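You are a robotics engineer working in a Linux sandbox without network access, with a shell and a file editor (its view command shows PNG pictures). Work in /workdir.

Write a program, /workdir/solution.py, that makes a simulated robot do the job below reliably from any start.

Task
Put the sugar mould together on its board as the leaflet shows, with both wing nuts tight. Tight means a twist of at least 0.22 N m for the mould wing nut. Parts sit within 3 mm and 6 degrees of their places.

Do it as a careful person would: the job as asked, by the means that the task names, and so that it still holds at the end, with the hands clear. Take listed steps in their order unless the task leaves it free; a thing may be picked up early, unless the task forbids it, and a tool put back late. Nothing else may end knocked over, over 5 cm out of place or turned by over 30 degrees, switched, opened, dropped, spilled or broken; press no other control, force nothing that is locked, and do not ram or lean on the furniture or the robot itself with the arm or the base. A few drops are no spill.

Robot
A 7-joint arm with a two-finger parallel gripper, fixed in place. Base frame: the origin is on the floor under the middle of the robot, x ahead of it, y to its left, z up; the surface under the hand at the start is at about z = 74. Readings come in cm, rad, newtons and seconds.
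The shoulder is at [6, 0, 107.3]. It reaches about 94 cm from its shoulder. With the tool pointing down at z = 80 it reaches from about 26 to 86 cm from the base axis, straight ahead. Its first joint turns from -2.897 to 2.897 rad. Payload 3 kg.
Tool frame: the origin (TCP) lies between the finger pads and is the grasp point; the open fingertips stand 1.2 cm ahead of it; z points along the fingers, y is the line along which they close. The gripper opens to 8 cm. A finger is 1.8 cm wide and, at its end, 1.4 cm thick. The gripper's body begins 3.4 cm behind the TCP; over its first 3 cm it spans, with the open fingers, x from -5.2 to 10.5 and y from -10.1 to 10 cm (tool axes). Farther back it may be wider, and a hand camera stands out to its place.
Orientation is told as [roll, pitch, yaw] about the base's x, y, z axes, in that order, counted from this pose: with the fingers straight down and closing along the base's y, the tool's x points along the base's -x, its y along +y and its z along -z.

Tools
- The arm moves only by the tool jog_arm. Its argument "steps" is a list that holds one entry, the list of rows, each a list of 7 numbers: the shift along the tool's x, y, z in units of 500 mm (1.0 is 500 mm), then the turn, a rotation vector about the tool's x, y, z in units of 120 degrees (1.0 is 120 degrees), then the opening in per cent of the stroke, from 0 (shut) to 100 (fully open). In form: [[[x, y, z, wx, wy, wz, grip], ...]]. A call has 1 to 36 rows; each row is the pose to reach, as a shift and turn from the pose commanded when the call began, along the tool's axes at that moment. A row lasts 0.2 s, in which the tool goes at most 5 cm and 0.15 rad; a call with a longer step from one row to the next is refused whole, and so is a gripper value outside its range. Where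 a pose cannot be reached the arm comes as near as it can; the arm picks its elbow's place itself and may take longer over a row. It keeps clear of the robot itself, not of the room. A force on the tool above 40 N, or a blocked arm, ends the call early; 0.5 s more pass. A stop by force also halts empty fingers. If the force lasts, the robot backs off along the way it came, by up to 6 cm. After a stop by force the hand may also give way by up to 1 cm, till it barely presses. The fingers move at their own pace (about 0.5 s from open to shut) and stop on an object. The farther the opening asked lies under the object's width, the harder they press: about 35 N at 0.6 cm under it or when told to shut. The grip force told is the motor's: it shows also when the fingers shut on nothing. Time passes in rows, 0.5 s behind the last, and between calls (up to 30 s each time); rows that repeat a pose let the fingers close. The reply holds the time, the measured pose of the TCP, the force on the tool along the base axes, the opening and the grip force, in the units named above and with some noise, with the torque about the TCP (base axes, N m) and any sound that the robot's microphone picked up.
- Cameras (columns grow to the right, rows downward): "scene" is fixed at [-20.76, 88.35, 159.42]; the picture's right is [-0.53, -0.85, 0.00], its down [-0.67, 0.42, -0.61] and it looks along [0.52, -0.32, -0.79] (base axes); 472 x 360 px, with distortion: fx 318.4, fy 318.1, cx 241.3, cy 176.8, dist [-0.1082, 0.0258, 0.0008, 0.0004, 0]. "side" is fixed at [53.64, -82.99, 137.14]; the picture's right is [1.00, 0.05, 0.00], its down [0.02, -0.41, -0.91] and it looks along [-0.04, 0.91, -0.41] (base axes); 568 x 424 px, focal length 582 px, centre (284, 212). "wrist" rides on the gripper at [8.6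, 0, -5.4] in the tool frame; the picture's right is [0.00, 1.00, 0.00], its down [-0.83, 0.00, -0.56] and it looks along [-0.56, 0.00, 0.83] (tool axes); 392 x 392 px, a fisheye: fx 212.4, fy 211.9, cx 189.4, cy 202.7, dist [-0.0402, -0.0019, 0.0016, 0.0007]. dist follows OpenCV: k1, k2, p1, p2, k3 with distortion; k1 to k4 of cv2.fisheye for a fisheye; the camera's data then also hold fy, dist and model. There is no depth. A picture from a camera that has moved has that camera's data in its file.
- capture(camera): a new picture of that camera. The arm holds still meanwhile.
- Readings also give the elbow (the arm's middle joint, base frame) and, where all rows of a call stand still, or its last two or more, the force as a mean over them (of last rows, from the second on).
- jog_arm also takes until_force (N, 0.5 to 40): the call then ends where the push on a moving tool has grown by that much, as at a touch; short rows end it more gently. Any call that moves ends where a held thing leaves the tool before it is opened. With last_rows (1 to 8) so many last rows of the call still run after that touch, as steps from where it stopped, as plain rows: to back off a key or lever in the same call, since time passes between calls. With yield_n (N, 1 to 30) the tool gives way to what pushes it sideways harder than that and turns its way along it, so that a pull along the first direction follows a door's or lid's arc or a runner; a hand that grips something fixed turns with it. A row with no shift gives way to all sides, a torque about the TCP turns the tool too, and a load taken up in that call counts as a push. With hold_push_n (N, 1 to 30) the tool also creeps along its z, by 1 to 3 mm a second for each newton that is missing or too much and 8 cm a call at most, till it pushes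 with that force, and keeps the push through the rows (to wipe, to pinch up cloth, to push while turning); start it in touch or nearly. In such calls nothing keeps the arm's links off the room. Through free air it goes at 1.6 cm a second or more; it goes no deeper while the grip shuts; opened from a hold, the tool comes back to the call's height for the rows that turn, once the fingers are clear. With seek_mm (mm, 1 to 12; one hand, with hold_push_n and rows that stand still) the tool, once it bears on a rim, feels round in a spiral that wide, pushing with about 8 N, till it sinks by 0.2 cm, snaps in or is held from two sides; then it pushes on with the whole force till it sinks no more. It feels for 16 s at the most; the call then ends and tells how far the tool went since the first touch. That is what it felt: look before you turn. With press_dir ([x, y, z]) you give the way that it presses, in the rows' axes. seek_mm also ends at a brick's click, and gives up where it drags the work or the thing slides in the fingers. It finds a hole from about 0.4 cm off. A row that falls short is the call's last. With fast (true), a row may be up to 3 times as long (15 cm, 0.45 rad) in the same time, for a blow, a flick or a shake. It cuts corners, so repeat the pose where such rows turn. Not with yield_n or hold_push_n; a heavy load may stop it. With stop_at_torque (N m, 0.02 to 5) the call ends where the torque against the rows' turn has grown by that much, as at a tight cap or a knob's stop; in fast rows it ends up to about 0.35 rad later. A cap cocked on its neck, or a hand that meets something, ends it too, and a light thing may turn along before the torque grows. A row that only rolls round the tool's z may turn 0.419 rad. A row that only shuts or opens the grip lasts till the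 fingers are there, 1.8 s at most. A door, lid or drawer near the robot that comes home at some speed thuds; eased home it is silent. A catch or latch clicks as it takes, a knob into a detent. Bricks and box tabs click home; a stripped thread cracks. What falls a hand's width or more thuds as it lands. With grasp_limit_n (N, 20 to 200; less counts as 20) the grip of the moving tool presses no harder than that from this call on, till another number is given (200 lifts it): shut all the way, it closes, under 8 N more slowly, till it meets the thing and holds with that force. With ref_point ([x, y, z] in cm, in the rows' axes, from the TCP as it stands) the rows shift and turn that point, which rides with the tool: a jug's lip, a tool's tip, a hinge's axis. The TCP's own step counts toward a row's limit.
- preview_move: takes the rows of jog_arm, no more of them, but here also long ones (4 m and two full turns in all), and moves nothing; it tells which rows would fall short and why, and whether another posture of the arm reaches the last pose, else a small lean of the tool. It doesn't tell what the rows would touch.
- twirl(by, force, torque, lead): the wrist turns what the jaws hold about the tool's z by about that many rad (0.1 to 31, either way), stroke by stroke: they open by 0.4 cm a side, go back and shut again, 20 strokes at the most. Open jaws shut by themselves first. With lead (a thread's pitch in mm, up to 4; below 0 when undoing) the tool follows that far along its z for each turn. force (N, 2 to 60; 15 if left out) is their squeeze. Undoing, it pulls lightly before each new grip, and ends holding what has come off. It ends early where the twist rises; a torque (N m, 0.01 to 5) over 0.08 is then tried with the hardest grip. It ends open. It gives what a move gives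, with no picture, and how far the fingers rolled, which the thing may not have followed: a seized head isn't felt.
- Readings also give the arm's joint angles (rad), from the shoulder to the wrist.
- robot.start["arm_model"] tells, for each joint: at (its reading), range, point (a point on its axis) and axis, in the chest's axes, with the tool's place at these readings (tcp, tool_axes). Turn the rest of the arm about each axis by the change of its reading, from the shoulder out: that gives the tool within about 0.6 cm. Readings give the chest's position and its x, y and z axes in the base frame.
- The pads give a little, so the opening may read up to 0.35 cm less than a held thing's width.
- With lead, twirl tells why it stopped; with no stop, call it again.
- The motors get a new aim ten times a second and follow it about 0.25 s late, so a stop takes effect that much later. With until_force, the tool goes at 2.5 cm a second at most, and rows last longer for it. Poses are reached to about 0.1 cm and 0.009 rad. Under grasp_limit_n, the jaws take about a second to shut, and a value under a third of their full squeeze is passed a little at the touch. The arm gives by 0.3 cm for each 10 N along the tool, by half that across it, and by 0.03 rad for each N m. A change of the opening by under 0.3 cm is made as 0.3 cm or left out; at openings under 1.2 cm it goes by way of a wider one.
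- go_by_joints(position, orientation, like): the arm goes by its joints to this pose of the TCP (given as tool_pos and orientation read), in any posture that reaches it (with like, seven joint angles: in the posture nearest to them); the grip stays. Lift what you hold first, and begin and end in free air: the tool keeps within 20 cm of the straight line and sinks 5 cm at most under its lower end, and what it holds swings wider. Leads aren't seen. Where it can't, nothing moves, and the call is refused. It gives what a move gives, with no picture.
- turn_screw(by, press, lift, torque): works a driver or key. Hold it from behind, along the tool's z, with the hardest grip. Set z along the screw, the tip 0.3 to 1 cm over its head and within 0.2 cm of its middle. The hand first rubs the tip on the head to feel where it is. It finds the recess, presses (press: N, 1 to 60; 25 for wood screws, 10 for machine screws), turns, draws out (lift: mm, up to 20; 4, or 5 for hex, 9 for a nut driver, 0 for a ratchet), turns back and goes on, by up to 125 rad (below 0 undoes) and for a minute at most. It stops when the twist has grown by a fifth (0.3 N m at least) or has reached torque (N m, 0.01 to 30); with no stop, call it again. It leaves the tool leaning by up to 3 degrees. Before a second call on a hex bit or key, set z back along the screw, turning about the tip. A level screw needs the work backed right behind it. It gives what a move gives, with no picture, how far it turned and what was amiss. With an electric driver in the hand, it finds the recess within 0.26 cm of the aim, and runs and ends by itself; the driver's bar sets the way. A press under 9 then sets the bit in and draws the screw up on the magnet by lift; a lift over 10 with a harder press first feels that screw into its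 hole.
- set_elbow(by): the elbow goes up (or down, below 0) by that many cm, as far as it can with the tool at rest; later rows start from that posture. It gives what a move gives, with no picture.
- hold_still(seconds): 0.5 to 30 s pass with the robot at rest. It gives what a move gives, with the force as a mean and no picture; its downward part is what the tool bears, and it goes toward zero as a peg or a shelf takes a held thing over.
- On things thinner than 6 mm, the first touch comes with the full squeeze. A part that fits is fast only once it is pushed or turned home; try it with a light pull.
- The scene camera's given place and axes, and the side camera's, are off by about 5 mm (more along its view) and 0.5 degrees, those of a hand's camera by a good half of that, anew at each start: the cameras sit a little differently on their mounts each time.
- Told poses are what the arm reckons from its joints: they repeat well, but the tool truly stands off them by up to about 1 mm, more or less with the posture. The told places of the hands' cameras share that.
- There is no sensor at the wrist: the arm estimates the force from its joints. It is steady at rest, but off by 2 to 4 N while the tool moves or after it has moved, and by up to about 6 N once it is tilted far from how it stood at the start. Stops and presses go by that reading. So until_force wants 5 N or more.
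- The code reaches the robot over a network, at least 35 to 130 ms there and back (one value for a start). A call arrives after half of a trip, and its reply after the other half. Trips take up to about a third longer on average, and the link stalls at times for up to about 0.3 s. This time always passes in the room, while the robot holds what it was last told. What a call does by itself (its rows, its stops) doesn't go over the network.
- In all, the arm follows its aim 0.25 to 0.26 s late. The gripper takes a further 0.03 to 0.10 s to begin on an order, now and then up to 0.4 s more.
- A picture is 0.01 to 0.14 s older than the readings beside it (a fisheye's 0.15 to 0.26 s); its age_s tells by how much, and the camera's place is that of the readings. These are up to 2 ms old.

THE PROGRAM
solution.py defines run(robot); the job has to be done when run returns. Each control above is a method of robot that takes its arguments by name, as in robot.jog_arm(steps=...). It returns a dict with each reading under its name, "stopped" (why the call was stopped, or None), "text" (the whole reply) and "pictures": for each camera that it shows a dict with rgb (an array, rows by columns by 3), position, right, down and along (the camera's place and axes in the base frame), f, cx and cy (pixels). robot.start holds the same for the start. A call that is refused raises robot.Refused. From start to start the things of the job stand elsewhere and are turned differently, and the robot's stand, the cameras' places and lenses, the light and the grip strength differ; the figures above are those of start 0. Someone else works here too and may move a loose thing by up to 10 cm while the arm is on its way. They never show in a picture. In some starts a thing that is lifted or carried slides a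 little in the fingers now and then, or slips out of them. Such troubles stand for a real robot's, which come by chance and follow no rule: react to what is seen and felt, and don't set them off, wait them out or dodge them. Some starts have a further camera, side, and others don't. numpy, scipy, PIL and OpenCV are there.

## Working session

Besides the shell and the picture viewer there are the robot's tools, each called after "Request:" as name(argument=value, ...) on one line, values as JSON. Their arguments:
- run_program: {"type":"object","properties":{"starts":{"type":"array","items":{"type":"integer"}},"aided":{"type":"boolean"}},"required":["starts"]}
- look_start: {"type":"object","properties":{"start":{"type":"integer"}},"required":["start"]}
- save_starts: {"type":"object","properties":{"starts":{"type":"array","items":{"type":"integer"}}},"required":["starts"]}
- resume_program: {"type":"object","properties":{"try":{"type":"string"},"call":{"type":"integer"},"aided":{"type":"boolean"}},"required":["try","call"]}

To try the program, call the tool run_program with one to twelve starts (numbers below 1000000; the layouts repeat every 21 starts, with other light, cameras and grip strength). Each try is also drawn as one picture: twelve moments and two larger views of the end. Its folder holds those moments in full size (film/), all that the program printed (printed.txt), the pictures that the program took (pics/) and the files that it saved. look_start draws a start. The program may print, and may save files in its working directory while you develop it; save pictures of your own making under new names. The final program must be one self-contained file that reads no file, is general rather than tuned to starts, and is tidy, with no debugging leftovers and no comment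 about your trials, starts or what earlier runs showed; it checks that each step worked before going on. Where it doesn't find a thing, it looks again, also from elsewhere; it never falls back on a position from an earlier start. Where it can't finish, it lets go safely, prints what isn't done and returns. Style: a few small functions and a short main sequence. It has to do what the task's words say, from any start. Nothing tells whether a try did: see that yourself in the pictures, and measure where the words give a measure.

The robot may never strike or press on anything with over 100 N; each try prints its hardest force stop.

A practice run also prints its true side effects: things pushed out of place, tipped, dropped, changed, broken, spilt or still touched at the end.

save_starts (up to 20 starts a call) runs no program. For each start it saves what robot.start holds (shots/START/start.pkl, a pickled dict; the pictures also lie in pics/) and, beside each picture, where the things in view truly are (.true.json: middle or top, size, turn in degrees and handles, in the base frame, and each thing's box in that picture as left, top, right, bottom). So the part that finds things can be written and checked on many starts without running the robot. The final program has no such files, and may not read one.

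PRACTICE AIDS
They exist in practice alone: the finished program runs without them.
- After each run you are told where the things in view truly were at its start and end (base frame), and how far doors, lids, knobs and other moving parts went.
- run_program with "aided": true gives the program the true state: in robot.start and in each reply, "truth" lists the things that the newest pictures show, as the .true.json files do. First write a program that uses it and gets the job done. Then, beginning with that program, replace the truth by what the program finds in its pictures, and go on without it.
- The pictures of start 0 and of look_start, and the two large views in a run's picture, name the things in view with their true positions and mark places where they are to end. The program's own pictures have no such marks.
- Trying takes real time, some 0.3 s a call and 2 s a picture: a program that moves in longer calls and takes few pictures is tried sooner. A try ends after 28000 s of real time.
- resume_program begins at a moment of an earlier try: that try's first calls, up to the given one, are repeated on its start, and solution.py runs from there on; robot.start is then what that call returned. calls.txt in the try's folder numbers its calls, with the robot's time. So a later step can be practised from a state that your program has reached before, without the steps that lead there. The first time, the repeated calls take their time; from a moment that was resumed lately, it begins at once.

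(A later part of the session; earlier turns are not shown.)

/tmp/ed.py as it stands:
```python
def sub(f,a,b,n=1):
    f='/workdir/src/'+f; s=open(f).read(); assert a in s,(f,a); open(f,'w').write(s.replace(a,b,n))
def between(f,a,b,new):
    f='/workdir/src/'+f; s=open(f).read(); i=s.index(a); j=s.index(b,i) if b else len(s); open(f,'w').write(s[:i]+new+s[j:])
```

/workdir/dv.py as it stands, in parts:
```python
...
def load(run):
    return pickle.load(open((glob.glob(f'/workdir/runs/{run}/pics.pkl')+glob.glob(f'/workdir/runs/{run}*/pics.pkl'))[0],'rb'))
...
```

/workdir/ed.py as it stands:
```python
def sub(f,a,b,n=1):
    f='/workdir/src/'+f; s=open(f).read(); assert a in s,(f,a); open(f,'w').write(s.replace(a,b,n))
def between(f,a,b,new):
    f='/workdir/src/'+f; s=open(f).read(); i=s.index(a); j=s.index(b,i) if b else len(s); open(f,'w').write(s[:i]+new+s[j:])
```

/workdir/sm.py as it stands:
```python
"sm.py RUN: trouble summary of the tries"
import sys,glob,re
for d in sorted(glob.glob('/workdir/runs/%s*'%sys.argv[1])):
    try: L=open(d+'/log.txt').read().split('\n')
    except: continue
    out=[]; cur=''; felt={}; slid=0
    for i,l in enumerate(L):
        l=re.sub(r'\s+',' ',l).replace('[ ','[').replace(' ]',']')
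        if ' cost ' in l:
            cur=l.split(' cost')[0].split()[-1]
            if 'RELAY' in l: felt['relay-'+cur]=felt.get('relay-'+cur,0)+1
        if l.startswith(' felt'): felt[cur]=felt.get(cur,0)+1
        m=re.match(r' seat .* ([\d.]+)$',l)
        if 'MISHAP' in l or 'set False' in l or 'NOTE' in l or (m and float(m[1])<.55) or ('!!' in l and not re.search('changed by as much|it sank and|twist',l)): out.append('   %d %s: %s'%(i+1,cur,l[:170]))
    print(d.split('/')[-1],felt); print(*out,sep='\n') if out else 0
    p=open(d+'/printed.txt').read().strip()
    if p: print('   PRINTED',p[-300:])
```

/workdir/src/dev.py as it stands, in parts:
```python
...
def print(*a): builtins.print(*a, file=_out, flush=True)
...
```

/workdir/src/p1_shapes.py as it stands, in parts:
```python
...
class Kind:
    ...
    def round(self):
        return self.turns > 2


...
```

```bash
cd /workdir && cat src/p5_plan.py src/p6_bench.py src/p7_job.py
```

```text
# ---------------------------------------------------------------- planning

HOVER = 5.5


@dataclass(eq=False)
class Grip:
    """A way to take a part. The poses are the tool's, in the part's frame: as it waits, comes, and then holds."""
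    cost: float
    width: float
    opening: float
    wait: np.ndarray
    come: np.ndarray
    hold: np.ndarray


def stands(T):
    """Whether a wooden part at this pose stands on its end."""
    return abs(T[2, 0]) > 0.9


def grips_on_wood(part, quarters):
    """Across two faces, from the part's top or from a side so many quarter turns round from it.

    Pitch and lean are for parts that lie far out, close in or hemmed in.
    """
    kind, (length, half, top) = part.kind, part.kind.shape.high
    offsets = {RAILS: (0, 2.1, 4.2, 6.3, 8.4, 10.5), BLOCKS: (0, 3.9, 5.0), SLATS: (0, 1.0, 4.0, 4.9),
               COMBS: (2.1, 6.3, 10.3), BARS: (0, 2.5, 5.0)}[kind]
    deep = 0.6 if kind is BARS else top / 2
    section = shift(z=top - deep) @ turn("x", quarters * PI / 2)
    half, deep = (deep, half) if quarters % 2 else (half, deep)
    for x, end, pitch, lean in itertools.product(sorted({s * x for x in offsets for s in (-1, 1)}), (0, PI),
                                                 np.arange(-2, 4) * 0.2, (0, -0.16, 0.16, -0.32, 0.32)):
        height = max(deep - 0.3 + 0.5 * abs(pitch), 1.15 * np.cos(pitch) + abs(np.sin(pitch)) + 0.15 - deep)
        over = section @ turn("z", end) @ shift(x, 0, height)
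        hold = over @ turn("y", -pitch) @ FINGERS_DOWN
        come, wait = (over @ shift(z=abs(lean) + up) @ turn("x", lean) @ turn("y", -pitch) @ FINGERS_DOWN for up in (0, HOVER))
        near_end = apply(inv(hold) @ over, (-length - x, 0, deep - height))
        unseen = kind is not RAILS and near_end[0] - 8.6 > 0.25 * (near_end[2] + 5.4)
        cost = (0.15 if kind is RAILS else 0.3) * abs(x) + 2 * abs(pitch) + 10 * abs(lean) + 3 * unseen
        for play in (1.5, 0.8):
            yield Grip(cost + 0.4 / play, 2 * half, round(2 * half + play + 2 * abs(lean), 1), wait, come, hold)


def lying_grip(part, cost, middle, width, play, heading, slant, lean=0.0):
    """A grip at this point along a lying part's axis, with the fingertips just over the table."""
    axis = part.pose[:3, 2]
    level = shift(*apply(part.pose, (0, 0, middle))) @ turn("z", np.arctan2(-axis[1], -axis[0]) + heading)
    tool = level @ turn("x", lean) @ turn("y", -slant) @ FINGERS_DOWN
    lowest = apply(tool, hand(round(width + play, 1))[0].corners)[:, 2].min()
    tool = tool @ shift(z=(TABLE + 0.15 - lowest) / tool[2, 2])
    return Grip(cost + 0.4 / play, width, round(width + play, 1), *inv(part.pose) @ [raised(tool, HOVER), tool, tool])


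def grips_to_upend(part):
    """A peg by its head, a nut by its wing tips; the fingers slant toward the end that has to go down."""
    middle, width = (0.8, 1.8) if part.kind is PEGS else (1.65, 4.2)
    for slant, play in itertools.product((0.45, 0.3, 0.15, 0), (1.5, 0.8)):
        yield lying_grip(part, 2 * (0.45 - slant), middle, width, play, 0, slant)


def grips_to_fetch(part):
    """Any grip that serves to carry a lying peg or nut: (cost, point on its axis, width, heading of the hand)."""
    holds = ([(0, 0.8, 1.8, 0), (0.7, -1.4, 0.9, 0), (1.0, -2.9, 0.9, 0), (1.5, -1.4, 6.0, PI / 2)] if part.kind is PEGS
             else [(0, 1.65, 4.2, 0), (1.0, 1.0, 2.3, PI / 2)])
    for (cost, middle, width, heading), end, slant, lean, play in itertools.product(
            holds, (0, PI), np.arange(-2, 5) * 0.18, (0, -0.15, 0.15), (1.4, 0.7)):
        if not lean or width < 3:
            yield lying_grip(part, cost + 2 * abs(slant) + 10 * abs(lean), middle, width, play, heading + end, slant, lean)


def top_side(part):
    """How many quarter turns about its length a wooden part's uppermost side lies from its top."""
    return 0 if stands(part.pose) else max(range(4), key=lambda n: (part.pose @ turn("x", n * PI / 2))[2, 2])


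def grips_to_fit(part):
    """The grips with which the part can go straight into the mould."""
    if part.kind.round:
        return grips_to_upend(part)
    return [] if top_side(part) else grips_on_wood(part, 0)


def grips_to_move(part):
    return grips_to_fetch(part) if part.kind.round else grips_on_wood(part, top_side(part))


def room(tool, opening, obstacles, wrist, floor=TABLE):
    """How far the fingers, and how far the hand and wrist, keep from things and from the floor."""
    obstacles = obstacles[norm(obstacles - tool[:3, 3], axis=1) < 40]
    close = apply(inv(tool), obstacles[norm(obstacles - tool[:3, 3], axis=1) < 22])
    fingers, body = (min(shape.distance(points).min(initial=9), apply(tool, shape.corners)[:, 2].min() - floor)
                     for shape, points in zip(hand(opening), (close[norm(close, axis=1) < 9], close)))
    return fingers, min(body, min(norm(obstacles - wrist, axis=1).min(initial=20), wrist[2] - TABLE) - 7)


def effort(joints, tools, openings, obstacles, rise=5):
    """The cost of working at each of these tool poses, and of rising from there; infinite where it can't be done."""
    q, margin = joints.inverse(tools)
    margin = np.minimum(margin, joints.inverse(shift(z=rise) @ tools, q)[1])
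    wrists, costs = joints.forward(q)[1][:, 5], np.full(len(q), np.inf)
    for i in np.flatnonzero(margin > 0.03):
        fingers, body = room(tools[i], openings[i], obstacles, wrists[i])
        space = min(5 * fingers, body)
        if space > 0.3:
            costs[i] = 0.15 / margin[i] + 0.7 / min(space, 2)
    return costs


def choose(joints, part, grips, goals, obstacles, limit):
    """The best way, at a cost under the limit, to take the part and bring it to one of the goals: (cost, grip, goal)."""
    grips, best = sorted(grips, key=lambda g: g.cost), (limit, None, None)
    while grips and grips[0].cost + 1 < best[0]:
        batch, grips = grips[:24], grips[24:]
        taking = effort(joints, np.array([part.pose @ g.come for g in batch]), [g.opening for g in batch], obstacles)
        ways = [(g.cost + t, g, goal) for g, t in zip(batch, taking) if g.cost + t + 0.5 < best[0] for goal in goals]
        if ways:
            setting = effort(joints, np.array([goal @ g.hold for _, g, goal in ways]),
                             [round(g.width + 0.8, 1) for _, g, _ in ways], obstacles)
            best = min([best] + [(c + s, g, goal) for (c, g, goal), s in zip(ways, setting)], key=lambda w: w[0])
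    return best


def plan(joints, bench, kind, seat):
    """The next move toward filling the seat: (part, grip, goal, whether the goal is the seat).

    A part that can't go straight there is first laid down anew or, if it has fallen over, stood on its end.
    """
    goals = [bench.board @ raised(seat, kind.stops[-1]) @ turn("z", 2 * PI * i / kind.turns) for i in range(kind.turns)]
    parts = [(part, bench.obstacles(part)) for part in bench.loose if part.kind is kind]
    if not parts:
        raise Mishap("no %s was found" % kind.name)
    for limit in (6, 16):
        ways = [(*choose(joints, part, grips_to_fit(part), goals, obstacles, limit), part) for part, obstacles in parts]
        _, grip, goal, part = min(ways, key=lambda w: w[0])
        if grip:
            return part, grip, goal, True
        for (part, obstacles), spot in itertools.product(parts, bench.free_spots(4)):
            places = [T for T in bench.places(part, spot)
                      if choose(joints, Part(kind, T), grips_to_fit(Part(kind, T)), goals, obstacles, 5)[1]]
            _, grip, goal = choose(joints, part, grips_to_move(part), places, obstacles, limit)
            if grip:
                return part, grip, goal, False
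    raise Mishap("no way was found to take the %s" % kind.name)


# ---------------------------------------------------------------- what is known of the table

class Bench:
    def __init__(self, board):
        self.board = board
        self.seated = []                    # parts in the mould, in the board's frame
        self.loose = []                     # parts on the table
        self.others = np.empty((0, 3))      # points on the leaflet, the racks and the peg stand
        self.spots = np.empty((0, 3))       # points on the bare table, away from its edges

    def mould(self):
        return functools.reduce(lambda shape, p: shape.joined(p.kind.shape, p.pose), self.seated, BOARD)

    def obstacles(self, but=None):
        mould = np.vstack([BOARD.cloud, STUDS.cloud] + [p.cloud for p in self.seated])
        return np.vstack([apply(self.board, mould), self.others, ROBOT_FOOT] + [p.cloud for p in self.loose if p is not but])

    def free_spots(self, count):
        """Some spots, apart from each other, with room around them and in easy reach."""
        gaps = cKDTree(self.obstacles()[:, :2]).query(self.spots[:, :2])[0]
        merit, spots = gaps.clip(0, 11) - 0.2 * abs(norm(self.spots[:, :2] - SHOULDER[:2], axis=1) - 55), []
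        for _ in range(count):
            spots.append(self.spots[merit.argmax()])
            merit[norm(self.spots - spots[-1], axis=1) < 12] -= 100
        return spots

    def places(self, part, spot):
        """Poses in which the part can rest at this spot: as it should lie or, if it has fallen over, on either end."""
        kind, shape, obstacles = part.kind, part.kind.shape, self.obstacles(part)
        rests = [kind.rest if kind.round else shift()]
        if not kind.round and top_side(part):
            rests = [shift(z=shape.high[0]) @ turn("y", s * PI / 2) @ shift(*-shape.middle) for s in (-1, 1)]
        for rest, yaw in itertools.product(rests, bearing(spot) + np.arange(8) * PI / 4):
            T = flat(*spot[:2], yaw, self.board[2, 3]) @ rest
            on_table = cKDTree(self.spots[:, :2]).query(apply(T, shape.corners)[:, :2])[0].max() < 2.5
            if on_table and shape.distance(apply(inv(T), obstacles)).min() > 2:
                yield T

    def take_stock(self, views):
        """Finds the loose parts and whatever else stands on the table."""
        chart = Chart(views, self.board, (-66, 66), (-23, 40))
        leaflet = find_leaflet(chart)
        on_leaflet = apply(inv(leaflet), chart.cells(0))
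        free = ((abs(chart.x) > 17.5) | (abs(chart.y) > 11)) & ((abs(on_leaflet[..., 0]) > 22) | (on_leaflet[..., 1] < -1))
        self.loose = find_parts(chart, free, {k: len(k.seats) - sum(p.kind is k for p in self.seated) for k in KINDS})
        pale = chart.paint(["pale"], 1.4) * free * (chart.y > -20)
        racks = chart.cells(1.4)[::3, ::3][ndimage.binary_opening(pale > 0.5, iterations=2)[::3, ::3]]
        stand = chart.match(pale, PEG_STAND, shift(), 1)[0][1]
        bare = ndimage.binary_closing(chart.paint(["table"], 0)[::5, ::5] > 0.5, iterations=3)
        self.spots = chart.cells(0)[::5, ::5][ndimage.binary_erosion(bare, iterations=4)]
        self.others = np.vstack([apply(leaflet, LEAFLET.cloud), racks, apply(stand, PEG_STAND.cloud)])


# ---------------------------------------------------------------- getting about

class Mishap(Exception):
    """A step did not work out."""


def lifted(T, height):
    """The pose T, raised to this height and so far drawn into reach."""
    out, rise = T[:2, 3] - SHOULDER[:2], max(0, height - T[2, 3])
    return shift(*unit(out) * np.clip(np.clip(norm(out), 36, 72) - norm(out), -rise / 2, rise / 2), rise) @ T


def clearance(arm, postures, obstacles, load):
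    """How far the hand and its load keep from things in these postures."""
    tools, points, _ = arm.joints.forward(postures)
    opening = round(max(arm.opening, arm.grip), 1)
    space = min(min(room(T, opening, obstacles, wrist, TABLE + 3)) for T, wrist in zip(tools, points[:, 5]))
    for T in tools @ load.pose if load else []:
        close = obstacles[norm(obstacles - T[:3, 3], axis=1) < 20]
        space = min(space, load.kind.shape.distance(apply(inv(T), close)).min(initial=9),
                    apply(T, load.kind.shape.corners)[:, 2].min() - TABLE - 3)
    return space


def travel(arm, goal, obstacles=np.empty((0, 3)), load=None):
    """Brings the tool to the goal: up, across by the joints, and down, by the lowest way that is clear."""
    ways = []
    for height in TABLE + np.array([12, 16, 21, 27, 34, 42, 50]):
        start, end = lifted(arm.tool, height), lifted(goal, height)
        (first,), margin_first = arm.joints.inverse([start], [arm.q])
        (last,), margin_last = arm.joints.inverse([end])
        postures = np.linspace(first, last, int((abs(last - first) * (3, 3, 3, 2, 1, 1, 1)).max() / 0.12) + 2)
        space = min(clearance(arm, postures, obstacles, load), 2.5) - 10 * (min(margin_first, margin_last) < 0)
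        ways.append((space, start, postures, end))
        if space == 2.5:
            break
    _, start, postures, end = max(ways, key=lambda w: w[0])
    if not (arm.move(start) and arm.swing(postures, end) and arm.move(goal, goal)):
        raise Mishap("the arm was stopped on its way")


def camera_at(place, heading, pitch):
    """The tool pose that puts the wrist camera at this place, drawn into easy reach."""
    out = place[:2] - SHOULDER[:2]
    spot = SHOULDER[:2] + unit(out) * np.clip(norm(out), 30, 70)
    return flat(*spot, heading, place[2]) @ turn("y", -pitch) @ FINGERS_DOWN @ shift(-8.6, 0, 5.4)


# ---------------------------------------------------------------- looking round

def sight_board(views, rejected):
    """The likeliest place of the board in the views, with its y axis pointing away from the robot."""
    chart = Chart(views, flat(*SHOULDER[:2]), (-80, 80), (-80, 80), 0.6)
    wood = chart.paint(["pale", "brown"], DECK) - chart.paint(["table"], DECK)
    for _, T in chart.match(wood, BOARD, shift(), 8, rim=3):
        if 30 < norm(T[:2, 3] - SHOULDER[:2]) < 75 and all(norm(T[:3, 3] - U[:3, 3]) > 8 for U in rejected):
            return T if T[:2, 1] @ (T[:2, 3] - SHOULDER[:2]) > 0 else T @ turn("z", PI)
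    raise Mishap("the board was not found")


def find_board(arm):
    """Finds the board and, from pictures taken all round it, how the wrist camera truly sits on the hand."""
    pictures, rejected = arm.robot.start["pictures"], []
    overviews = [View(pictures["scene"]), View(pictures["wrist"], arm.opening)]
    for _ in range(5):
        board = sight_board(overviews, rejected)
        travel(arm, camera_at(board[:3, 3] + (0, 0, 40), bearing(board[:3, 3]), -0.35))
        overviews.append(arm.look())
        board = sight_board(overviews, rejected)
        board, share = fit(BOARD, board, overviews[-1:], (1, 1, 0.5, 0.01, 0.01, 0.05), (2, 1, 0.5, 0.2), ground=["table"])
        if share < 0.45:
            rejected.append(board)
            continue
        views = []
        for x, heading, pitch in ((0, -1.57, 0), (9, 0, 0), (0, 0, 0.55), (-9, 0, 0), (0, 1.57, 0), (0, 3, 0), (0, 3, 0.45)):
            spot = apply(board, (x, 0, 18))
            travel(arm, flat(*spot[:2], bearing(spot) + heading, spot[2]) @ turn("y", pitch) @ FINGERS_DOWN)
            views.append(arm.look())
        board = flat(*board[:2, 3], np.arctan2(board[1, 0], board[0, 0]))
        board, share = fit(BOARD, board, views, (1, 1, 0.1, 0.002, 0.002, 0.05), (2, 1, 0.5, 0.3, 0.15, 0.06, 0.06),
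                           ground=["table"], mount_spread=(0.3, 0.3, 0.3, 0.01, 0.01, 0.01))
        if share > 0.8:
            arm.mount = views[0].mount
            return board
    raise Mishap("the board was not found")


def survey(arm, bench):
    """Looks the whole table over from above."""
    arm.grip = 8.0
    heading, views = np.arctan2(bench.board[1, 1], bench.board[0, 1]), []
    back_row = [((x, 18, 34), 0) for x in (-46, -23, 0, 23, 46)]
    front_row = [((x, -10, 31), -0.26) for x in (46, 23, 0, -23, -46)]
    for place, pitch in back_row + front_row:
        travel(arm, camera_at(apply(bench.board, place), heading, pitch), bench.obstacles())
        views.append(arm.look())
    bench.take_stock(views)
```

```bash
cd /workdir && cat src/p8_act.py src/x4.py src/dev.py; cat show.py d2.py plan_test.py
```

```text
# ---------------------------------------------------------------- handling parts

GRIPPED = (0.06, 0.04, 0.02, 0.006, 0.002, 0.006)       # how far a part may lie off the pose that the grip gave it
POSTURE = (0.15, 0.15, 0.06, 0.002, 0.002, 0.005)       # how far the mould may seem to shift with the arm's posture


def lower(arm, *poses, force=9):
    """Comes down gently through the poses. False if something was in the way."""
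    return arm.move(*poses, step=0.4, until_force=force)


def take(arm, bench, part, grip):
    """Looks at the part from close by, grips and lifts it. Gives it as held, in the tool's frame."""
    kind, arm.grip = part.kind, grip.opening
    travel(arm, part.pose @ grip.wait, bench.obstacles())
    others = [(p.kind.shape, p.pose) for p in bench.loose if p is not part]
    T, share = fit(kind.shape, part.pose, [arm.look()], kind.slack, (0.8, 0.4, 0.15, 0.06), others, ("table", "pale"), True)
    if share < 0.45 or norm(gap(part.pose, T)[:3]) > 1.2:
        raise Mishap("the %s is no longer where it was" % kind.name)
    part.pose, tool = T, T @ grip.come
    if not lower(arm, T @ grip.wait @ nudge(0.2 * gap(grip.wait, grip.come)), tool):
        raise Mishap("the fingers met something beside the %s" % kind.name)
    arm.set_grip(0)
    view = arm.look()
    hold = grip.hold @ nudge(gap(tool, arm.tool) * (1, 0, 1, 0, 1, 0))
    T, share = fit(kind.shape, arm.tool @ inv(hold), [view], kind.slide if kind.round else GRIPPED, (0.2, 0.1, 0.05))
    if abs(arm.opening + 0.1 - grip.width) > 0.45 or share < 0.35:
        raise Mishap("the fingers missed the %s" % kind.name)
    bench.loose.remove(part)
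    held = Part(kind, inv(arm.tool) @ T)
    if not arm.move(raised(arm.tool, HOVER), step=1.0):
        raise Mishap("the %s did not come up" % kind.name)
    return held


def check_hold(view, held):
    """Finds how the part lies in the fingers; it may have slid."""
    kind, T = held.kind, view.tool @ held.pose
    slid, slid_share = fit(kind.shape, T, [view], kind.slide, (0.5, 0.3, 0.3, 0.15, 0.06, 0.04))
    firm, share = fit(kind.shape, T, [view], GRIPPED, (0.2, 0.1, 0.05))
    held.pose = inv(view.tool) @ (slid if kind.round or slid_share > share + 0.12 else firm)


def locate_mould(view, bench, part):
    """Where this view has the board; the part (base frame) may hide some of it."""
    board, share = fit(bench.mould(), bench.board, [view], POSTURE, (0.3, 0.15, 0.06, 0.04), [(part.kind.shape, part.pose)])
    if share < 0.35:
        raise Mishap("the board is no longer where it was")
    return board


def feel_in(arm, width=3):
    """Presses lightly and feels round till the held part sinks."""
    down = arm.tool[:3, :3].T @ (0, 0, -1)
    arm.follow([arm.tool] * 2, hold_push_n=8, seek_mm=width, press_dir=down.tolist())


def set_in(arm, bench, held, seat):
    """Lines the held part up over its seat (board's frame), stop by stop, and lowers it."""
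    kind = held.kind

    def height():
        return (inv(board @ seat) @ arm.tool @ held.pose)[2, 3]

    travel(arm, bench.board @ raised(seat, kind.stops[0]) @ inv(held.pose), bench.obstacles(), held)
    for stop, next_stop in zip(kind.stops, kind.stops[1:]):
        for _ in range(3):
            view = arm.look()
            check_hold(view, held)
            board = locate_mould(view, bench, Part(kind, arm.tool @ held.pose))
            goal, foot = board @ raised(seat, stop) @ inv(held.pose), apply(held.pose, (0, 0, kind.shape.low[2]))
            if norm((apply(goal, foot) - apply(arm.tool, foot))[:2]) < 0.05 and norm(gap(goal, arm.tool)[3:]) < 0.012:
                break
            arm.settle(goal, foot)
        lower(arm, raised(arm.tool, next_stop - height() - 0.15 * (next_stop == 0)))
        print("    down %.2f" % (height() - next_stop), gap(board @ raised(seat, next_stop), arm.tool @ held.pose) * (10, 10, 10, 1e3, 1e3, 1e3))
        for _ in range(3):
            if height() > next_stop + 0.25:
                feel_in(arm)
                check_hold(arm.look(), held)
                print("    felt %.2f" % (height() - next_stop), gap(board @ raised(seat, next_stop), arm.tool @ held.pose) * (10, 10, 10, 1e3, 1e3, 1e3))
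    return height() < kind.stops[-1] + 0.3


def set_down(arm, bench, held, grip, place):
    """Puts the held part on the table, at this pose."""
    travel(arm, raised(place, 2) @ inv(held.pose), bench.obstacles(), held)
    check_hold(arm.look(), held)
    arm.settle(raised(place, 1) @ inv(held.pose), held.pose[:3, 3])
    lower(arm, raised(arm.tool, -1.1), force=7)
    part = Part(held.kind, arm.tool @ held.pose)
    arm.set_grip(grip.opening)
    arm.move(place @ grip.wait, step=0.7)
    bench.loose.append(Part(held.kind, shift(*(part.pose - place)[:2, 3]) @ place))


def let_go(arm, opening):
    arm.set_grip(opening)
    arm.move(raised(arm.tool, HOVER), step=1.0)


def inspect(arm, bench, kind, seat):
    """How the part truly lies at its seat, in the board's frame, and the share of its edges that were seen there."""
    view = arm.look()
    board = locate_mould(view, bench, Part(kind, bench.board @ seat))
    T, share = fit(kind.shape, board @ seat, [view], (0.1, 0.1, 0.05, 0.01, 0.005, 0.01 * (kind is not PEGS)),
                   others=[(bench.mould(), board)])
    return inv(board) @ T, share


def install(arm,bench,kind,seat):
    for _ in range(3):
        t=time.process_time(); part,grip,goal,direct=plan(arm.joints,bench,kind,seat)
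        print(kind.name,'cost %.1f'%grip.cost,'t',arm.reply['time_s'],'direct' if direct else 'RELAY',six(grip.hold),'cpu %.1f'%(time.process_time()-t)); keep(arm,bench)
        held=take(arm,bench,part,grip)
        if direct: break
        set_down(arm,bench,held,grip,goal)
    s=raised(inv(bench.board)@goal,-kind.stops[-1])
    ok=set_in(arm,bench,held,s); print('    set',ok,arm.opening)
    let_go(arm,round(grip.width+.8,1))
    if kind is PEGS:
        top=bench.board@raised(seat,1.6+1.15)
        T=flat(*top[:2,3],bearing(top[:3,3]),top[2,3])@FINGERS_DOWN
        arm.grip=0; travel(arm,raised(T,5),bench.obstacles()); arm.look()
        ok=lower(arm,raised(T,-.2),force=25); print('    push',ok,arm.reply['contact_force'],arm.tool[2,3]-T[2,3]); arm.move(raised(T,4))
    T,share=inspect(arm,bench,kind,s); print('    seat',gap(s,T)[:3],np.round(1000*gap(s,T)[3:]),'%.2f'%share)
    bench.seated.append(Part(kind,s))


def run(robot):
    try:
        arm=Arm(robot); bench=Bench(find_board(arm)); survey(arm,bench)
        for kind in KINDS[:6]:
            for seat in kind.seats:
                for attempt in range(3):
                    try: install(arm,bench,kind,seat); break
                    except Mishap as e:
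                        print('MISHAP',e,arm.reply['time_s'],arm.tool[:3,3],arm.opening); arm.look()
                        if str(e).startswith('no '): break
                        let_go(arm,min(8,arm.opening+1.5)); arm.look(); survey(arm,bench)
        keep(arm,bench)
    finally: dump()


# ======== development hooks (not part of the final program)
import pickle, time, builtins
_out = open("log.txt", "w") if __name__ != "solution" else None
def print(*a): builtins.print(*a, file=_out, flush=True)
np.set_printoptions(precision=2, suppress=True, linewidth=200)
LOG = dict(pics=[], fits=[])
_look = Arm.look
def _dev_look(self):
    robot = self.robot
    class R:
        def capture(s, **k): s.r = robot.capture(**k); return s.r
    self.robot = r = R()
    try: v = _look(self)
    finally: self.robot = robot
    v.index = len(LOG["pics"]); truth = r.r.get("truth"); pic = r.r["pictures"]["wrist"]
    pic.update(tool=self.tool, width=self.opening, name="", mount=self.mount, truth=truth, t=self.reply["time_s"], q=self.q)
    LOG["pics"].append(pic); return v
Arm.look = _dev_look
def six(T): return np.r_[T[:3, 3], Rotation.from_matrix(T[:3, :3]).as_euler("xyz")]
def dump():
    pickle.dump(LOG["pics"], open("pics.pkl", "wb")); pickle.dump({k: v for k, v in LOG.items() if k != "pics"}, open("log.pkl", "wb"))
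_fit = fit
SHAPES = dict(BOARD=BOARD, RAIL=RAIL, BLOCK=BLOCK, SLAT=SLAT, COMB=COMB, BAR=BAR, PEG=PEG, NUT=NUT, LEAFLET=LEAFLET)
def fit(shape, T, views, *a, **k):
    U, share = _fit(shape, T, views, *a, **k)
    if len(views) == 1 and hasattr(views[0], "index"):
        name = ([n for n, s in SHAPES.items() if s is shape] + ["MOULD"])[0]
        LOG["fits"].append(dict(name=name, pic=views[0].index, T0=T, T=U, share=share, by=sys._getframe(1).f_code.co_name))
        g = gap(T, U); print("    #%d %s %s %.2f" % (views[0].index, sys._getframe(1).f_code.co_name, name, share), g[:3], np.round(g[3:] * 1000).astype(int))
    return U, share
import sys
_note = Arm.note
def _dev_note(self, reply):
    ok = _note(self, reply); LOG["calls"] = LOG.get("calls", 0) + 1
    extra = [l for l in reply["text"].split("\n") if ":" not in l or l.split(":")[0] not in ("time_s", "tool_pos", "orientation", "contact_force", "moment", "gripper_width", "finger_force", "joint angles", "elbow", "chest position", "chest axes", "joints allow a turn about the tool's z of")]
    extra = [l[:200] for l in extra if l.strip() and not l.startswith(('mean force', 'stopped in'))]
    if not ok or extra: print("    !! t=%.1f" % reply["time_s"], str(reply['stopped'])[:70], extra, reply["contact_force"], reply["gripper_width"])
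    return ok
Arm.note = _dev_note
def keep(arm, bench):
    ix = lambda L: [(KINDS.index(p.kind), p.pose) for p in L]
    LOG.setdefault("states", []).append(dict(t=arm.reply["time_s"], mount=arm.mount, bias=arm.bias, grip=arm.grip, board=bench.board, others=bench.others, spots=bench.spots, loose=ix(bench.loose), seated=ix(bench.seated)))
def restore(robot, run, i):
    import glob
    S = pickle.load(open(glob.glob("/workdir/runs/%s*/log.pkl" % run)[0], "rb"))["states"][i]
    if "arm_model" not in robot.start: robot.start["arm_model"] = None
    arm = Arm(robot); arm.mount, arm.bias, arm.grip = S["mount"], S["bias"], S["grip"]; arm.note(robot.start)
    bench = Bench(S["board"]); bench.others, bench.spots = S["others"], S["spots"]
    bench.loose, bench.seated = ([Part(KINDS[k], T) for k, T in S[n]] for n in ("loose", "seated"))
    return arm, bench
"show.py run i j k ... [w=cm] : logged pictures with the fits drawn on"
exec(open('d2.py').read())
run=sys.argv[1]; P=load(run); L=pickle.load(open(glob.glob(f'runs/{run}*/log.pkl')[0],'rb')); opt=dict(a.split('=') for a in sys.argv[2:] if '=' in a); ims=[]
S=dict(BOARD=BOARD,RAIL=RAIL,BLOCK=BLOCK,SLAT=SLAT,COMB=COMB,BAR=BAR,PEG=PEG,NUT=NUT)
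I=[int(a) for a in sys.argv[2:] if '=' not in a]; z=float(opt.get('z',1.3))
for i in I:
    v=views([P[i]],P[i]['mount'])[0]; F=[f for f in L['fits'] if f['pic']==i and f['name'] in S] if opt.get('fit','1')=='1' else []
    if 'w' in opt:
        c=F[0]['T'][:3,3] if F and 'tcp' not in opt else apply(v.tool,(0,0,float(opt.get('tcp',2))))
        ims.append(crop(v,c,float(opt['w']),int(300*z),items=[(S[f['name']],f['T']) for f in F]))
    else:
        im=cv2.resize(gam(P[i]['rgb'][:330]),None,fx=z,fy=z,interpolation=cv2.INTER_CUBIC)
        for f in F:
            sh=S[f['name']]
            for x,y in (v.project(apply(f['T'],sh.points[outline(v,sh,f['T'])]))+.5)*z-.5: cv2.circle(im,(int(x*16),int(y*16)),12,(0,255,255),-1,cv2.LINE_AA,4)
        ims.append(im)
sheet(ims,int(opt.get('c',3)),labels=I)
import pickle,glob,json,time,os,sys
for f in sorted(glob.glob('/workdir/src/p[0-9]*.py')): exec(compile(open(f).read(),f,'exec'))
np.set_printoptions(precision=3,suppress=True,linewidth=200)
from dv import sheet,gam,truth,load
def views(P,mount=np.eye(4)):
    out=[]
    for p in P:
        v=View(p,p.get('width',8.0),mount); v.name=p['name']; v.pic=p; out.append(v)
    return out
def crop(v,c,w,n=500,h=None,items=(),g=.7):
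    h=h or w; C=v.camera; c=np.asarray(c,float); d=unit(c-C[:3,3]); r=-C[:3,0]; r=unit(r-d*(r@d)); dn=np.cross(d,r); m=int(n*h/w)
    A,B=np.meshgrid(np.linspace(-w/2,w/2,n),np.linspace(-h/2,h/2,m))
    im=gam(v.sample(v.project(c+A[...,None]*r+B[...,None]*dn),v.rgb,cv2.INTER_CUBIC).clip(0,255),g)
    for sh,T in items:
        q=apply(T,sh.points[outline(v,sh,T,[])])-C[:3,3]; q=q*(norm(c-C[:3,3])/(q@d))[:,None]
        for x,y in zip((q@r/w+.5)*(n-1),(q@dn/h+.5)*(m-1)):
            if abs(x)<5000 and abs(y)<5000: cv2.circle(im,(int(x*16),int(y*16)),14,(0,255,255),-1,cv2.LINE_AA,4)
    return im
def six(T): return np.r_[T[:3,3],Rotation.from_matrix(T[:3,:3]).as_euler('xyz')]
def dims(shape,sets,sym=(0,1),perview=.03,minn=8,lens=False):
    "sets: list of (T,views,others). linear solve for mirrored plane offsets"
    keys={}; blocks=[]
    def key(p,n):
        q=p.copy(); m=n.copy()
        for a in sym:
            if q[a]<0 or (abs(q[a])<1e-6 and m[a]<0): q[a]*=-1; m[a]*=-1
        k=int(np.argmax(abs(m)))
        if abs(m[k])>.9999: return [(f'{"xyz"[k]}={q[k]:.2f}',m[k])]
        return None
    R=[];n0=0
    for T,V,others in sets:
        base=n0; n0+=6
        for v in V:
            idx=outline(v,shape,T,others)
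            if len(idx)<6: continue
            p,n,px,c=find_edges(v,shape,T,idx,.1); M=inv(v.camera)@T
            f=lambda q:((v.pixels(apply(M,q))-px)*n).sum(1)
            r=f(p); G=np.array([f(p+1e-4*e)-r for e in np.eye(3)]).T/1e-4
            Jp=np.c_[G,np.cross(p,G)]; vb=n0; n0+=6
            for i in range(len(idx)):
                a,b=shape.face_a[idx[i]],shape.face_b[idx[i]]; e={}
                ka,kb=key(p[i],a),key(p[i],b)
                if abs(p[i][2]*1000-round(p[i][2],1)*1000-15)<1 and a[2]>.99 and abs(b[2])<1e-6 and abs(round(p[i][2],1)-p[i][2])>.01:
                    cpos=p[i]+b*.5
                    e['hole_r']=-G[i]@b; e['hole_z']=G[i][2]
                    if abs(cpos[0])>1: e['hole_x']=G[i][0]*np.sign(cpos[0])
                    e['hole_y']=G[i][1]*(np.sign(cpos[1]) if abs(cpos[1])>1 else 1)
                else:
                    for k,m in ((ka,a),(kb,b)):
                        if k: e[k[0][0]]=e.get(k[0][0],0)+G[i]@m*k[0][1]
                if lens:
                    u=(px[i]-v.centre); e['f%']=u@n[i]/100; e['cx']=n[i][0]; e['cy']=n[i][1]; e['k1%']=u@n[i]/100*(u@u)/212**2
                R.append((r[i],min(c[i]/.25,1),base,vb,Jp[i],e))
        blocks.append(base)
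    for x in R:
        for k in x[5]: keys[k]=keys.get(k,0)+(x[1]>.4)
    K=sorted(keys); A=np.zeros((len(R),n0+len(K))); y=np.array([x[0] for x in R]); w0=np.array([x[1] for x in R])**2
    for i,x in enumerate(R):
        A[i,x[2]:x[2]+6]=x[4]; A[i,x[3]:x[3]+6]=x[4]
        for k,g in x[5].items(): A[i,n0+K.index(k)]=g
    pr=np.r_[np.tile([perview]*3+[perview/25]*3,n0//6),[1 if k in('f%','cx','cy','k1%') else .15 for k in K]]
    for b in blocks: pr[b:b+6]=[.05,.05,.03,.002,.002,.01]
    x=np.zeros(A.shape[1])
    for it in range(8):
        res=y+A@x; w=w0/(1+(res/.5)**2)**2/.5**2
        H=A.T@(A*w[:,None])+np.diag(pr**-2.); x=-np.linalg.solve(H,A.T@(w*y))
    sd=np.sqrt(np.diag(inv(H)))
    print('  '.join(f'{k}:{x[n0+i]:+.3f}({sd[n0+i]:.3f})' for i,k in enumerate(K) if keys[k]>=minn),'| med res %.2f'%np.median(abs(res[w0>.3])))
def calibrate(P,V):
    T,sh,d=fit(BOARD,P[0].get('B',flat(42,52,-PI/4)),V,[1,1,.01,.001,.001,.05],(1.2,.8,.4))
    return fit(BOARD,T,V,[1,1,.1,.002,.002,.05],(.5,.3,.15,.06,.06),mount_spread=[.3,.3,.3,.01,.01,.01])[0]
SH={'side rail':(RAIL,0),'end block':(BLOCK,90),'long comb':(COMB,0),'red clamp bar':(BAR,90),'cross slat':(SLAT,90)}
def grid(v,T,xs,zs,res=.0125,y=0,g=.7):
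    A,B=np.meshgrid(np.arange(*xs,res),np.arange(zs[1],zs[0],-res))
    im=gam(v.sample(v.project(apply(T,np.stack([A,A*0+y,B],-1))),v.rgb,cv2.INTER_CUBIC).clip(0,255),g)
    for k in np.arange(np.ceil(xs[0]*2)/2,xs[1],.5):
        x=int(round((k-xs[0])/res)); im[::(3 if k%1==0 else 8),min(x,im.shape[1]-1)]=(0,255,255)
        if k%1==0: cv2.putText(im,'%d'%k,(x+2,12),0,.4,(255,255,255))
    for k in np.arange(np.ceil(zs[0]*2)/2,zs[1],.5):
        yy=int(round((zs[1]-k)/res)); im[min(yy,im.shape[0]-1),::(3 if k%1==0 else 8)]=(0,255,255)
        if k%1==0: cv2.putText(im,'%d'%k,(2,yy-2),0,.4,(255,255,255))
    return im
exec(open('d2.py').read())
F=pickle.load(open('found.pkl','rb'))
st=pickle.load(open('shots/0/start.pkl','rb'))
J=Joints(st,pose(st['tool_pos'],Rotation.from_euler('xyz',st['orientation']).as_matrix())@FINGERS_DOWN)
def bench(s):
    B,o,L=F[s]; b=Bench(B); b.others=o; b.loose=[Part(KINDS[k],T) for k,T in L]
    b.spots=apply(B,box(np.arange(-60,60.),np.arange(-18,36.),[0])); return b
def where(b,p): return '%s uv %s r %.0f yaw-rel %.0f'%(p.kind.name,apply(inv(b.board),p.pose[:3,3])[:2].round(1),norm(p.pose[:2,3]-SHOULDER[:2]),np.degrees(wrap(np.arctan2(*(-p.pose[1::-1,2] if p.kind.turns>2 else p.pose[1::-1,0]))-bearing(p.pose[:3,3]))))
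if __name__=='__main__':
  for s in (map(int,sys.argv[1:]) if sys.argv[1:] else F):
    b=bench(s); line=''; t=time.time()
    for k in KINDS:
        for seat in k.seats:
            try:
                for _ in range(3):
                    p,g,goal,direct=plan(J,b,k,seat)
                    if g.cost>4: line+='\n    %.1f '%g.cost+where(b,p)
                    if direct: break
                    line+=' [%s %.1f]'%(k.name.split()[1],g.cost); p.pose=goal
            except Mishap as e: p=[p for p in b.loose if p.kind is k][0]; line+='\n    NO WAY '+where(b,p)
            b.loose.remove(p); b.seated.append(Part(k,seat))
    print(s,'%.0fs'%(time.time()-t),line,flush=True)
```

```bash
cd /workdir && python - <<'E'
exec(open('/workdir/ed.py').read())
sub('dev.py',"('mean force', 'stopped in')","('mean force', 'stopped in', 'stops so far')")
s=open('sm.py').read()
s=s.replace("        if ' cost ' in l:","        if \"None ['stops so far\" in l: continue\n        l=re.sub(r\"\\['stops so far[^']*'\\]\",'',l)\n        if ' cost ' in l:")
s=s.replace("print(*out,sep='\\n')","print(*out[:14],sep='\\n')")
open('sm.py','w').write(s)
E
python sm.py 017 | cut -c1-210 | head -80
```

```text
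017_start42 {'relay-peg': 4, 'comb': 1}
   28 rail:  !! t=165.5 stopped in row 5: the force on the tool passed its limit at 40 N (the  [0.7, -0.5, -2.4] 2.18
   78 peg:  !! t=224.1 stopped in row 16: the force on the tool passed its limit at 40 N (the  [0.6, 0.4, -0.1] 3.19
   79 peg: MISHAP the fingers met something beside the locking peg 224.1 [51.48 33.35 75.3] 3.19
   222 peg: MISHAP the fingers missed the locking peg 427.9 [10.75 60.35 75.66] 1.66
017_start43 {'peg': 2, 'relay-peg': 1, 'block': 1}
   38 peg:  !! t=192.0 None ['the tool went since the first touch: [-0.03, -0.19, -0.09]'] [0.1, 6.6, 8.6] 1.65
017_start44 {'relay-peg': 1, 'slat': 2, 'comb': 1}
   114 block: MISHAP the fingers met something beside the end block 423.2 [53.8 -8.66 78.22] 3.89
017_start45 {'relay-peg': 2}
   275 bar: MISHAP the fingers missed the clamp bar 850.7 [29.15 24.42 76.55] 2.66
017_start49 {'rail': 1, 'peg': 1, 'slat': 2, 'bar': 1}
   26 rail:  !! t=172.8 None ['the tool went since the first touch: [-0.24, -0.29, -0.17]'] [-0.8, -2.5, 10.0] 2.22
   271 bar:  !! t=773.0 None ['the tool went since the first touch: [-0.18, 0.04, -0.09]'] [-0.5, -4.0, 9.8] 2.57
017_start50 {}
   30 peg: MISHAP the fingers missed the locking peg 166.8 [80.32 26.86 75.63] 1.66
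   49 peg: MISHAP the fingers missed the locking peg 297.2 [72.92 17.57 75.62] 1.66
   53 peg: MISHAP the fingers missed the locking peg 386.2 [72.96 17.5 75.69] 1.65
   57 peg: MISHAP the fingers missed the locking peg 473.3 [72.88 17.48 75.61] 1.66
   252 bar: MISHAP the fingers missed the clamp bar 1005.4 [25.02 24.43 76.51] 2.61
   256 bar: MISHAP the fingers missed the clamp bar 1080.5 [25.14 24.49 76.57] 2.59
017_start51 {'relay-peg': 2}
   109 block: MISHAP the end block is no longer where it was 416.1 [71.07 28.46 82.07] 3.91
017_start55 {'relay-peg': 3, 'comb': 1}
   88 peg:  !! t=367.8 stopped in row 15: the force on the tool passed its limit at 40 N (the  [0.2, 1.2, -0.6] 2.3
   89 peg: MISHAP the fingers met something beside the locking peg 367.8 [43.38 7.16 75.32] 2.3
   130 peg:  !! t=445.5 stopped in row 1: the force on the tool passed its limit at 40 N (the  [0.0, 1.7, -0.4] 1.62
   132 peg: MISHAP the fingers missed the locking peg 445.5 [43.35 7.08 75.32] 1.62
```

```bash
cd /workdir && sed -n '14,36p;70,84p;218,224p' runs/017_start42/log.txt | grep -v "None \['stops so far" | cut -c1-260; echo ----; grep -m3 "stops so far" runs/017_start42/log.txt | cut -c1-400;  echo ---; sed -n '82,92p;124,134p' runs/017_start55/log.txt | grep -v "None \['stops so far" | cut -c1-300
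```

```text
    #22 inspect RAIL 0.79 [ 0.05 -0.05  0.  ] [0 2 0]
    seat [ 0.05 -0.05  0.  ] [-0.  2. -0.] 0.79
side rail cost 0.3 t 130.2 direct [ 0.    0.    2.9   3.14  0.   -0.  ] cpu 0.2
    #23 take RAIL 0.82 [ 0.02 -0.02 -0.11] [ 0 -5 -1]
    #24 take RAIL 0.87 [-0.02 -0.04 -0.  ] [ 1 -1 -1]
    #25 check_hold RAIL 0.78 [ 0.01 -0.02 -0.  ] [-5 -1  0]
    #25 check_hold RAIL 0.77 [ 0.01 -0.   -0.  ] [-1  0  0]
    #25 locate_mould MOULD 0.90 [ 0.04 -0.05 -0.03] [-1  0 -2]
    #26 check_hold RAIL 0.76 [-0.   -0.01 -0.  ] [-5  0  0]
    #26 check_hold RAIL 0.75 [-0. -0. -0.] [-1  0  0]
    #26 locate_mould MOULD 0.91 [ 0.02 -0.01  0.05] [ 0  0 -2]
    #27 check_hold RAIL 0.80 [ 0.   -0.01 -0.  ] [-3 -1  0]
    #27 check_hold RAIL 0.79 [ 0. -0. -0.] [-1  0  0]
    #27 locate_mould MOULD 0.91 [ 0.04 -0.02  0.02] [ 0  0 -2]
    !! t=165.5 stopped in row 5: the force on the tool passed its limit at 40 N (the  ['stops so far: 1, the hardest at 40 N'] [0.7, -0.5, -2.4] 2.18
    down -0.01 [-0.43  0.13 -0.13 -6.83 -2.73 -1.  ]
    set True 2.18
    #28 locate_mould MOULD 0.93 [ 0.03 -0.02  0.  ] [-1 -1 -3]
    #28 inspect RAIL 0.74 [ 0.03  0.01 -0.02] [-1 -1 -1]
    seat [ 0.03  0.01 -0.02] [-1. -1. -1.] 0.74
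locking peg cost 0.6 t 169.0 direct [-0.    0.46  1.    3.14 -1.16 -1.57] cpu 0.4
    #34 locate_mould MOULD 0.93 [-0.05  0.08  0.01] [-2  0  0]
    #34 inspect PEG 0.74 [-0.    0.04  0.  ] [-1  0  0]
    seat [-0.    0.04  0.  ] [-1.  0.  0.] 0.74
locking peg cost 0.3 t 210.8 RELAY [0.   0.23 0.83 3.14 1.46 1.57] cpu 4.2
    #35 take PEG 0.78 [ 0.03 -0.01 -0.01] [-1  4  0]
    !! t=224.1 stopped in row 16: the force on the tool passed its limit at 40 N (the ['stops so far: 2, the hardest at 40 N'] [0.6, 0.4, -0.1] 3.19
MISHAP the fingers met something beside the locking peg 224.1 [51.48 33.35 75.3 ] 3.19
    #61 take PEG 0.70 [-0.12  0.01 -0.08] [-5  1  0]
    #62 take PEG 0.29 [-0.03  0.02  0.  ] [-3 -2  0]
MISHAP the fingers missed the locking peg 427.9 [10.75 60.35 75.66] 1.66
----
    !! t=165.5 stopped in row 5: the force on the tool passed its limit at 40 N (the  ['stops so far: 1, the hardest at 40 N'] [0.7, -0.5, -2.4] 2.18
    !! t=167.0 None ['stops so far: 1, the hardest at 40 N'] [0.9, 0.1, -1.1] 3.0
    !! t=169.0 None ['stops so far: 1, the hardest at 40 N'] [0.3, 1.1, -0.1] 3.0
---
    push True [-0.2, -4.0, 10.3] 0.1674024737957467
    #50 locate_mould MOULD 0.77 [ 0.01  0.08 -0.04] [1 0 1]
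    #50 inspect PEG 0.69 [-0.02 -0.    0.01] [0 0 0]
    seat [-0.02 -0.    0.01] [ 0. -0. -0.] 0.69
locking peg cost 1.0 t 353.8 RELAY [-0.    0.46 -1.35  3.14 -1.46 -1.57] cpu 3.1
    #51 take PEG 0.84 [ 0.    0.01 -0.01] [-9 -8 -1]
    !! t=367.8 stopped in row 15: the force on the tool passed its limit at 40 N (the ['stops so far: 1, the hardest at 40 N'] [0.2, 1.2, -0.6] 2.3
MISHAP the fingers met something beside the locking peg 367.8 [43.38  7.16 75.32] 2.3
    #64 take PEG 0.84 [0.03 0.01 0.01] [-9 -3  0]
    !! t=445.5 stopped in row 1: the force on the tool passed its limit at 40 N (the  ['stops so far: 2, the hardest at 40 N'] [0.0, 1.7, -0.4] 1.62
    #65 take PEG 0.81 [ 0.04  0.05 -0.05] [-12  -2   0]
MISHAP the fingers missed the locking peg 445.5 [43.35  7.08 75.32] 1.62
```

```bash
cd /workdir && sed -n '26,32p;45,58p;247,258p' runs/017_start50/log.txt | cut -c1-200; echo; sed -n '110,116p' runs/017_start44/log.txt | cut -c1-200; echo; sed -n '270,277p' runs/017_start45/log.txt | cut -c1-200; echo;  sed -n '106,111p' runs/017_start51/log.txt | cut -c1-200; head -5 runs/017_start42/calls.txt | cut -c1-300
```

```text
    seat [0.01 0.01 0.01] [-4.  0. -0.] 0.82
locking peg cost 0.3 t 154.6 direct [ 0.    0.55  1.15 -3.14 -1.01 -1.57] cpu 0.9
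    #27 take PEG 0.70 [-0.08  0.   -0.09] [-3 10  1]
    #28 take PEG 0.31 [ 0.01  0.01 -0.03] [-1  0  0]
MISHAP the fingers missed the locking peg 166.8 [80.32 26.86 75.63] 1.66
locking peg cost 0.3 t 216.2 direct [ 0.    0.55  1.14 -3.14 -1.01 -1.57] cpu 1.1
    #41 take PEG 0.64 [-0.09  0.02 -0.17] [-3 11  1]
    seat [0.05 0.01 0.  ] [-0.  0.  0.] 0.73
locking peg cost 0.3 t 281.4 direct [-0.    0.58  1.16  3.14 -1.01 -1.57] cpu 0.8
    #47 take PEG 0.68 [ 0.    0.01 -0.06] [-4 -1  0]
    #48 take PEG 0.25 [-0.   -0.01 -0.03] [5 0 0]
MISHAP the fingers missed the locking peg 297.2 [72.92 17.57 75.62] 1.66
locking peg cost 0.3 t 353.0 direct [-0.    0.58  1.16 -3.14 -1.01 -1.57] cpu 0.8
    #61 take PEG 0.72 [ 0.03  0.01 -0.06] [ -4 -10  -1]
    #62 take PEG 0.06 [-0.01  0.03 -0.04] [-3 -1  0]
MISHAP the fingers missed the locking peg 386.2 [72.96 17.5  75.69] 1.65
locking peg cost 0.3 t 440.2 direct [-0.    0.58  1.16 -3.14 -1.01 -1.57] cpu 0.8
    #75 take PEG 0.71 [ 0.01  0.01 -0.07] [ -4 -13  -1]
    #76 take PEG 0.14 [ 0.    0.   -0.04] [2 0 0]
MISHAP the fingers missed the locking peg 473.3 [72.88 17.48 75.61] 1.66
locking peg cost 0.3 t 528.2 direct [ 0.    0.57  1.16 -3.14 -1.01 -1.57] cpu 0.8
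    #155 inspect BAR 0.97 [-0.06 -0.13  0.03] [ 2 -2 -1]
    seat [-0.06 -0.13  0.03] [ 2. -2. -1.] 0.97
clamp bar cost 2.3 t 994.5 direct [ 0.    0.    2.28  3.14 -0.2   3.14] cpu 0.5
    #156 take BAR 0.97 [-0.06  0.04  0.06] [ 0  2 -1]
    #157 take BAR 0.23 [ 0.    0.03 -0.01] [-1  0  1]
MISHAP the fingers missed the clamp bar 1005.4 [25.02 24.43 76.51] 2.61
clamp bar cost 2.3 t 1054.5 direct [ 0.    0.    2.28  3.14 -0.2   3.14] cpu 0.5
    #170 take BAR 0.95 [-0.04  0.04  0.05] [ 0  1 -1]
    #171 take BAR 0.23 [ 0.01  0.04 -0.01] [-2  0  1]
MISHAP the fingers missed the clamp bar 1080.5 [25.14 24.49 76.57] 2.59
clamp bar cost 2.3 t 1129.5 direct [ 0.    0.    2.28  3.14 -0.2   3.14] cpu 0.5
    #184 take BAR 0.99 [-0.06  0.03  0.04] [ 0  2 -1]

    seat [ 0.02 -0.01 -0.03] [ 0. -1. -1.] 0.93
end block cost 0.7 t 414.9 direct [ 0.    0.    2.6   3.14 -0.2  -0.  ] cpu 0.4
    #60 take BLOCK 0.93 [-0.06 -0.01  0.02] [-1 -1 -2]
    !! t=423.2 stopped in row 12: the force on the tool changed by as much as was ask [] [-2.5, -0.1, 7.1] 3.89
MISHAP the fingers met something beside the end block 423.2 [53.8  -8.66 78.22] 3.89
end block cost 1.7 t 471.2 direct [ 3.9  -0.    2.5   3.14  0.   -0.  ] cpu 0.5
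    #73 take BLOCK 0.98 [-0.08 -0.02 -0.02] [ 0 -2 -3]

    #116 inspect BAR 0.97 [-0.02  0.1   0.02] [-2  1  1]
    seat [-0.02  0.1   0.02] [-2.  1.  1.] 0.97
clamp bar cost 2.3 t 840.1 direct [ 0.    0.    2.28  3.14 -0.2   3.14] cpu 0.4
    #117 take BAR 1.00 [0.03 0.   0.06] [ 0  0 -3]
    #118 take BAR 0.26 [ 0.01  0.03 -0.  ] [-1  0  0]
MISHAP the fingers missed the clamp bar 850.7 [29.15 24.42 76.55] 2.66
clamp bar cost 2.3 t 899.6 direct [ 0.    0.    2.28  3.14 -0.2   3.14] cpu 0.5
    #131 take BAR 1.00 [0.04 0.03 0.06] [ 0 -1 -3]

    seat [-0.02 -0.05 -0.  ] [ 0.  0. -0.] 0.70
end block cost 0.3 t 410.4 direct [0.   0.   2.5  3.14 0.   3.14] cpu 0.4
    #60 take BLOCK 0.00 [-0.    0.01  0.  ] [ 0  0 -1]
MISHAP the end block is no longer where it was 416.1 [71.07 28.46 82.07] 3.91
end block cost 0.3 t 462.2 direct [ 0.    0.    2.5   3.14  0.   -0.  ] cpu 0.4
    #73 take BLOCK 0.98 [-0.   -0.04 -0.1 ] [ 0 -1 -3]
1 1.4 s jog_arm
2 5.0 s go_by_joints
3 6.1 s jog_arm
4 6.1 s capture
5 7.5 s jog_arm
```

```bash
cd /workdir && python show.py 017_start55 51 52 65 z=1.1 && cp v/a.jpg v/b.jpg && python show.py 017_start42 35 36 62 z=1.1 && python -c "
import cv2,numpy as np
cv2.imwrite('v/a.jpg',np.vstack([cv2.imread('v/b.jpg'),cv2.imread('v/a.jpg')]))
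import pickle,glob
for f in sorted(glob.glob('runs/01[4-7]*/log.pkl')):
    L=pickle.load(open(f,'rb'))
    if 'states' in L: print(f,L['states'][0]['board'][:3,3].round(2),L['states'][-1]['bias'].round(2))
"
```

```text
runs/015_start23/log.pkl [51.48 11.99 74.05] [ 0.07 -0.01  0.08]
runs/015_start25/log.pkl [31.54 48.48 74.07] [ 0.07 -0.01  0.06]
runs/015_start29/log.pkl [27.96 44.98 74.03] [0.02 0.04 0.05]
runs/015_start7/log.pkl [51.56 22.01 74.03] [0.1  0.02 0.06]
runs/017_start42/log.pkl [41.99 51.92 74.05] [-0.03 -0.02  0.1 ]
runs/017_start43/log.pkl [31.47 48.37 74.08] [ 0.01 -0.05  0.04]
runs/017_start44/log.pkl [51.47 11.98 74.02] [ 0.02 -0.04  0.05]
runs/017_start45/log.pkl [35.05 44.97 74.11] [0.06 0.06 0.08]
runs/017_start49/log.pkl [51.46 22.06 74.01] [-0.02  0.1   0.06]
runs/017_start50/log.pkl [28.01 44.9  74.  ] [0.09 0.05 0.05]
runs/017_start51/log.pkl [35.01 37.72 74.03] [ 0.01 -0.07  0.11]
runs/017_start55/log.pkl [34.9  44.89 74.04] [0.05 0.08 0.06]
```

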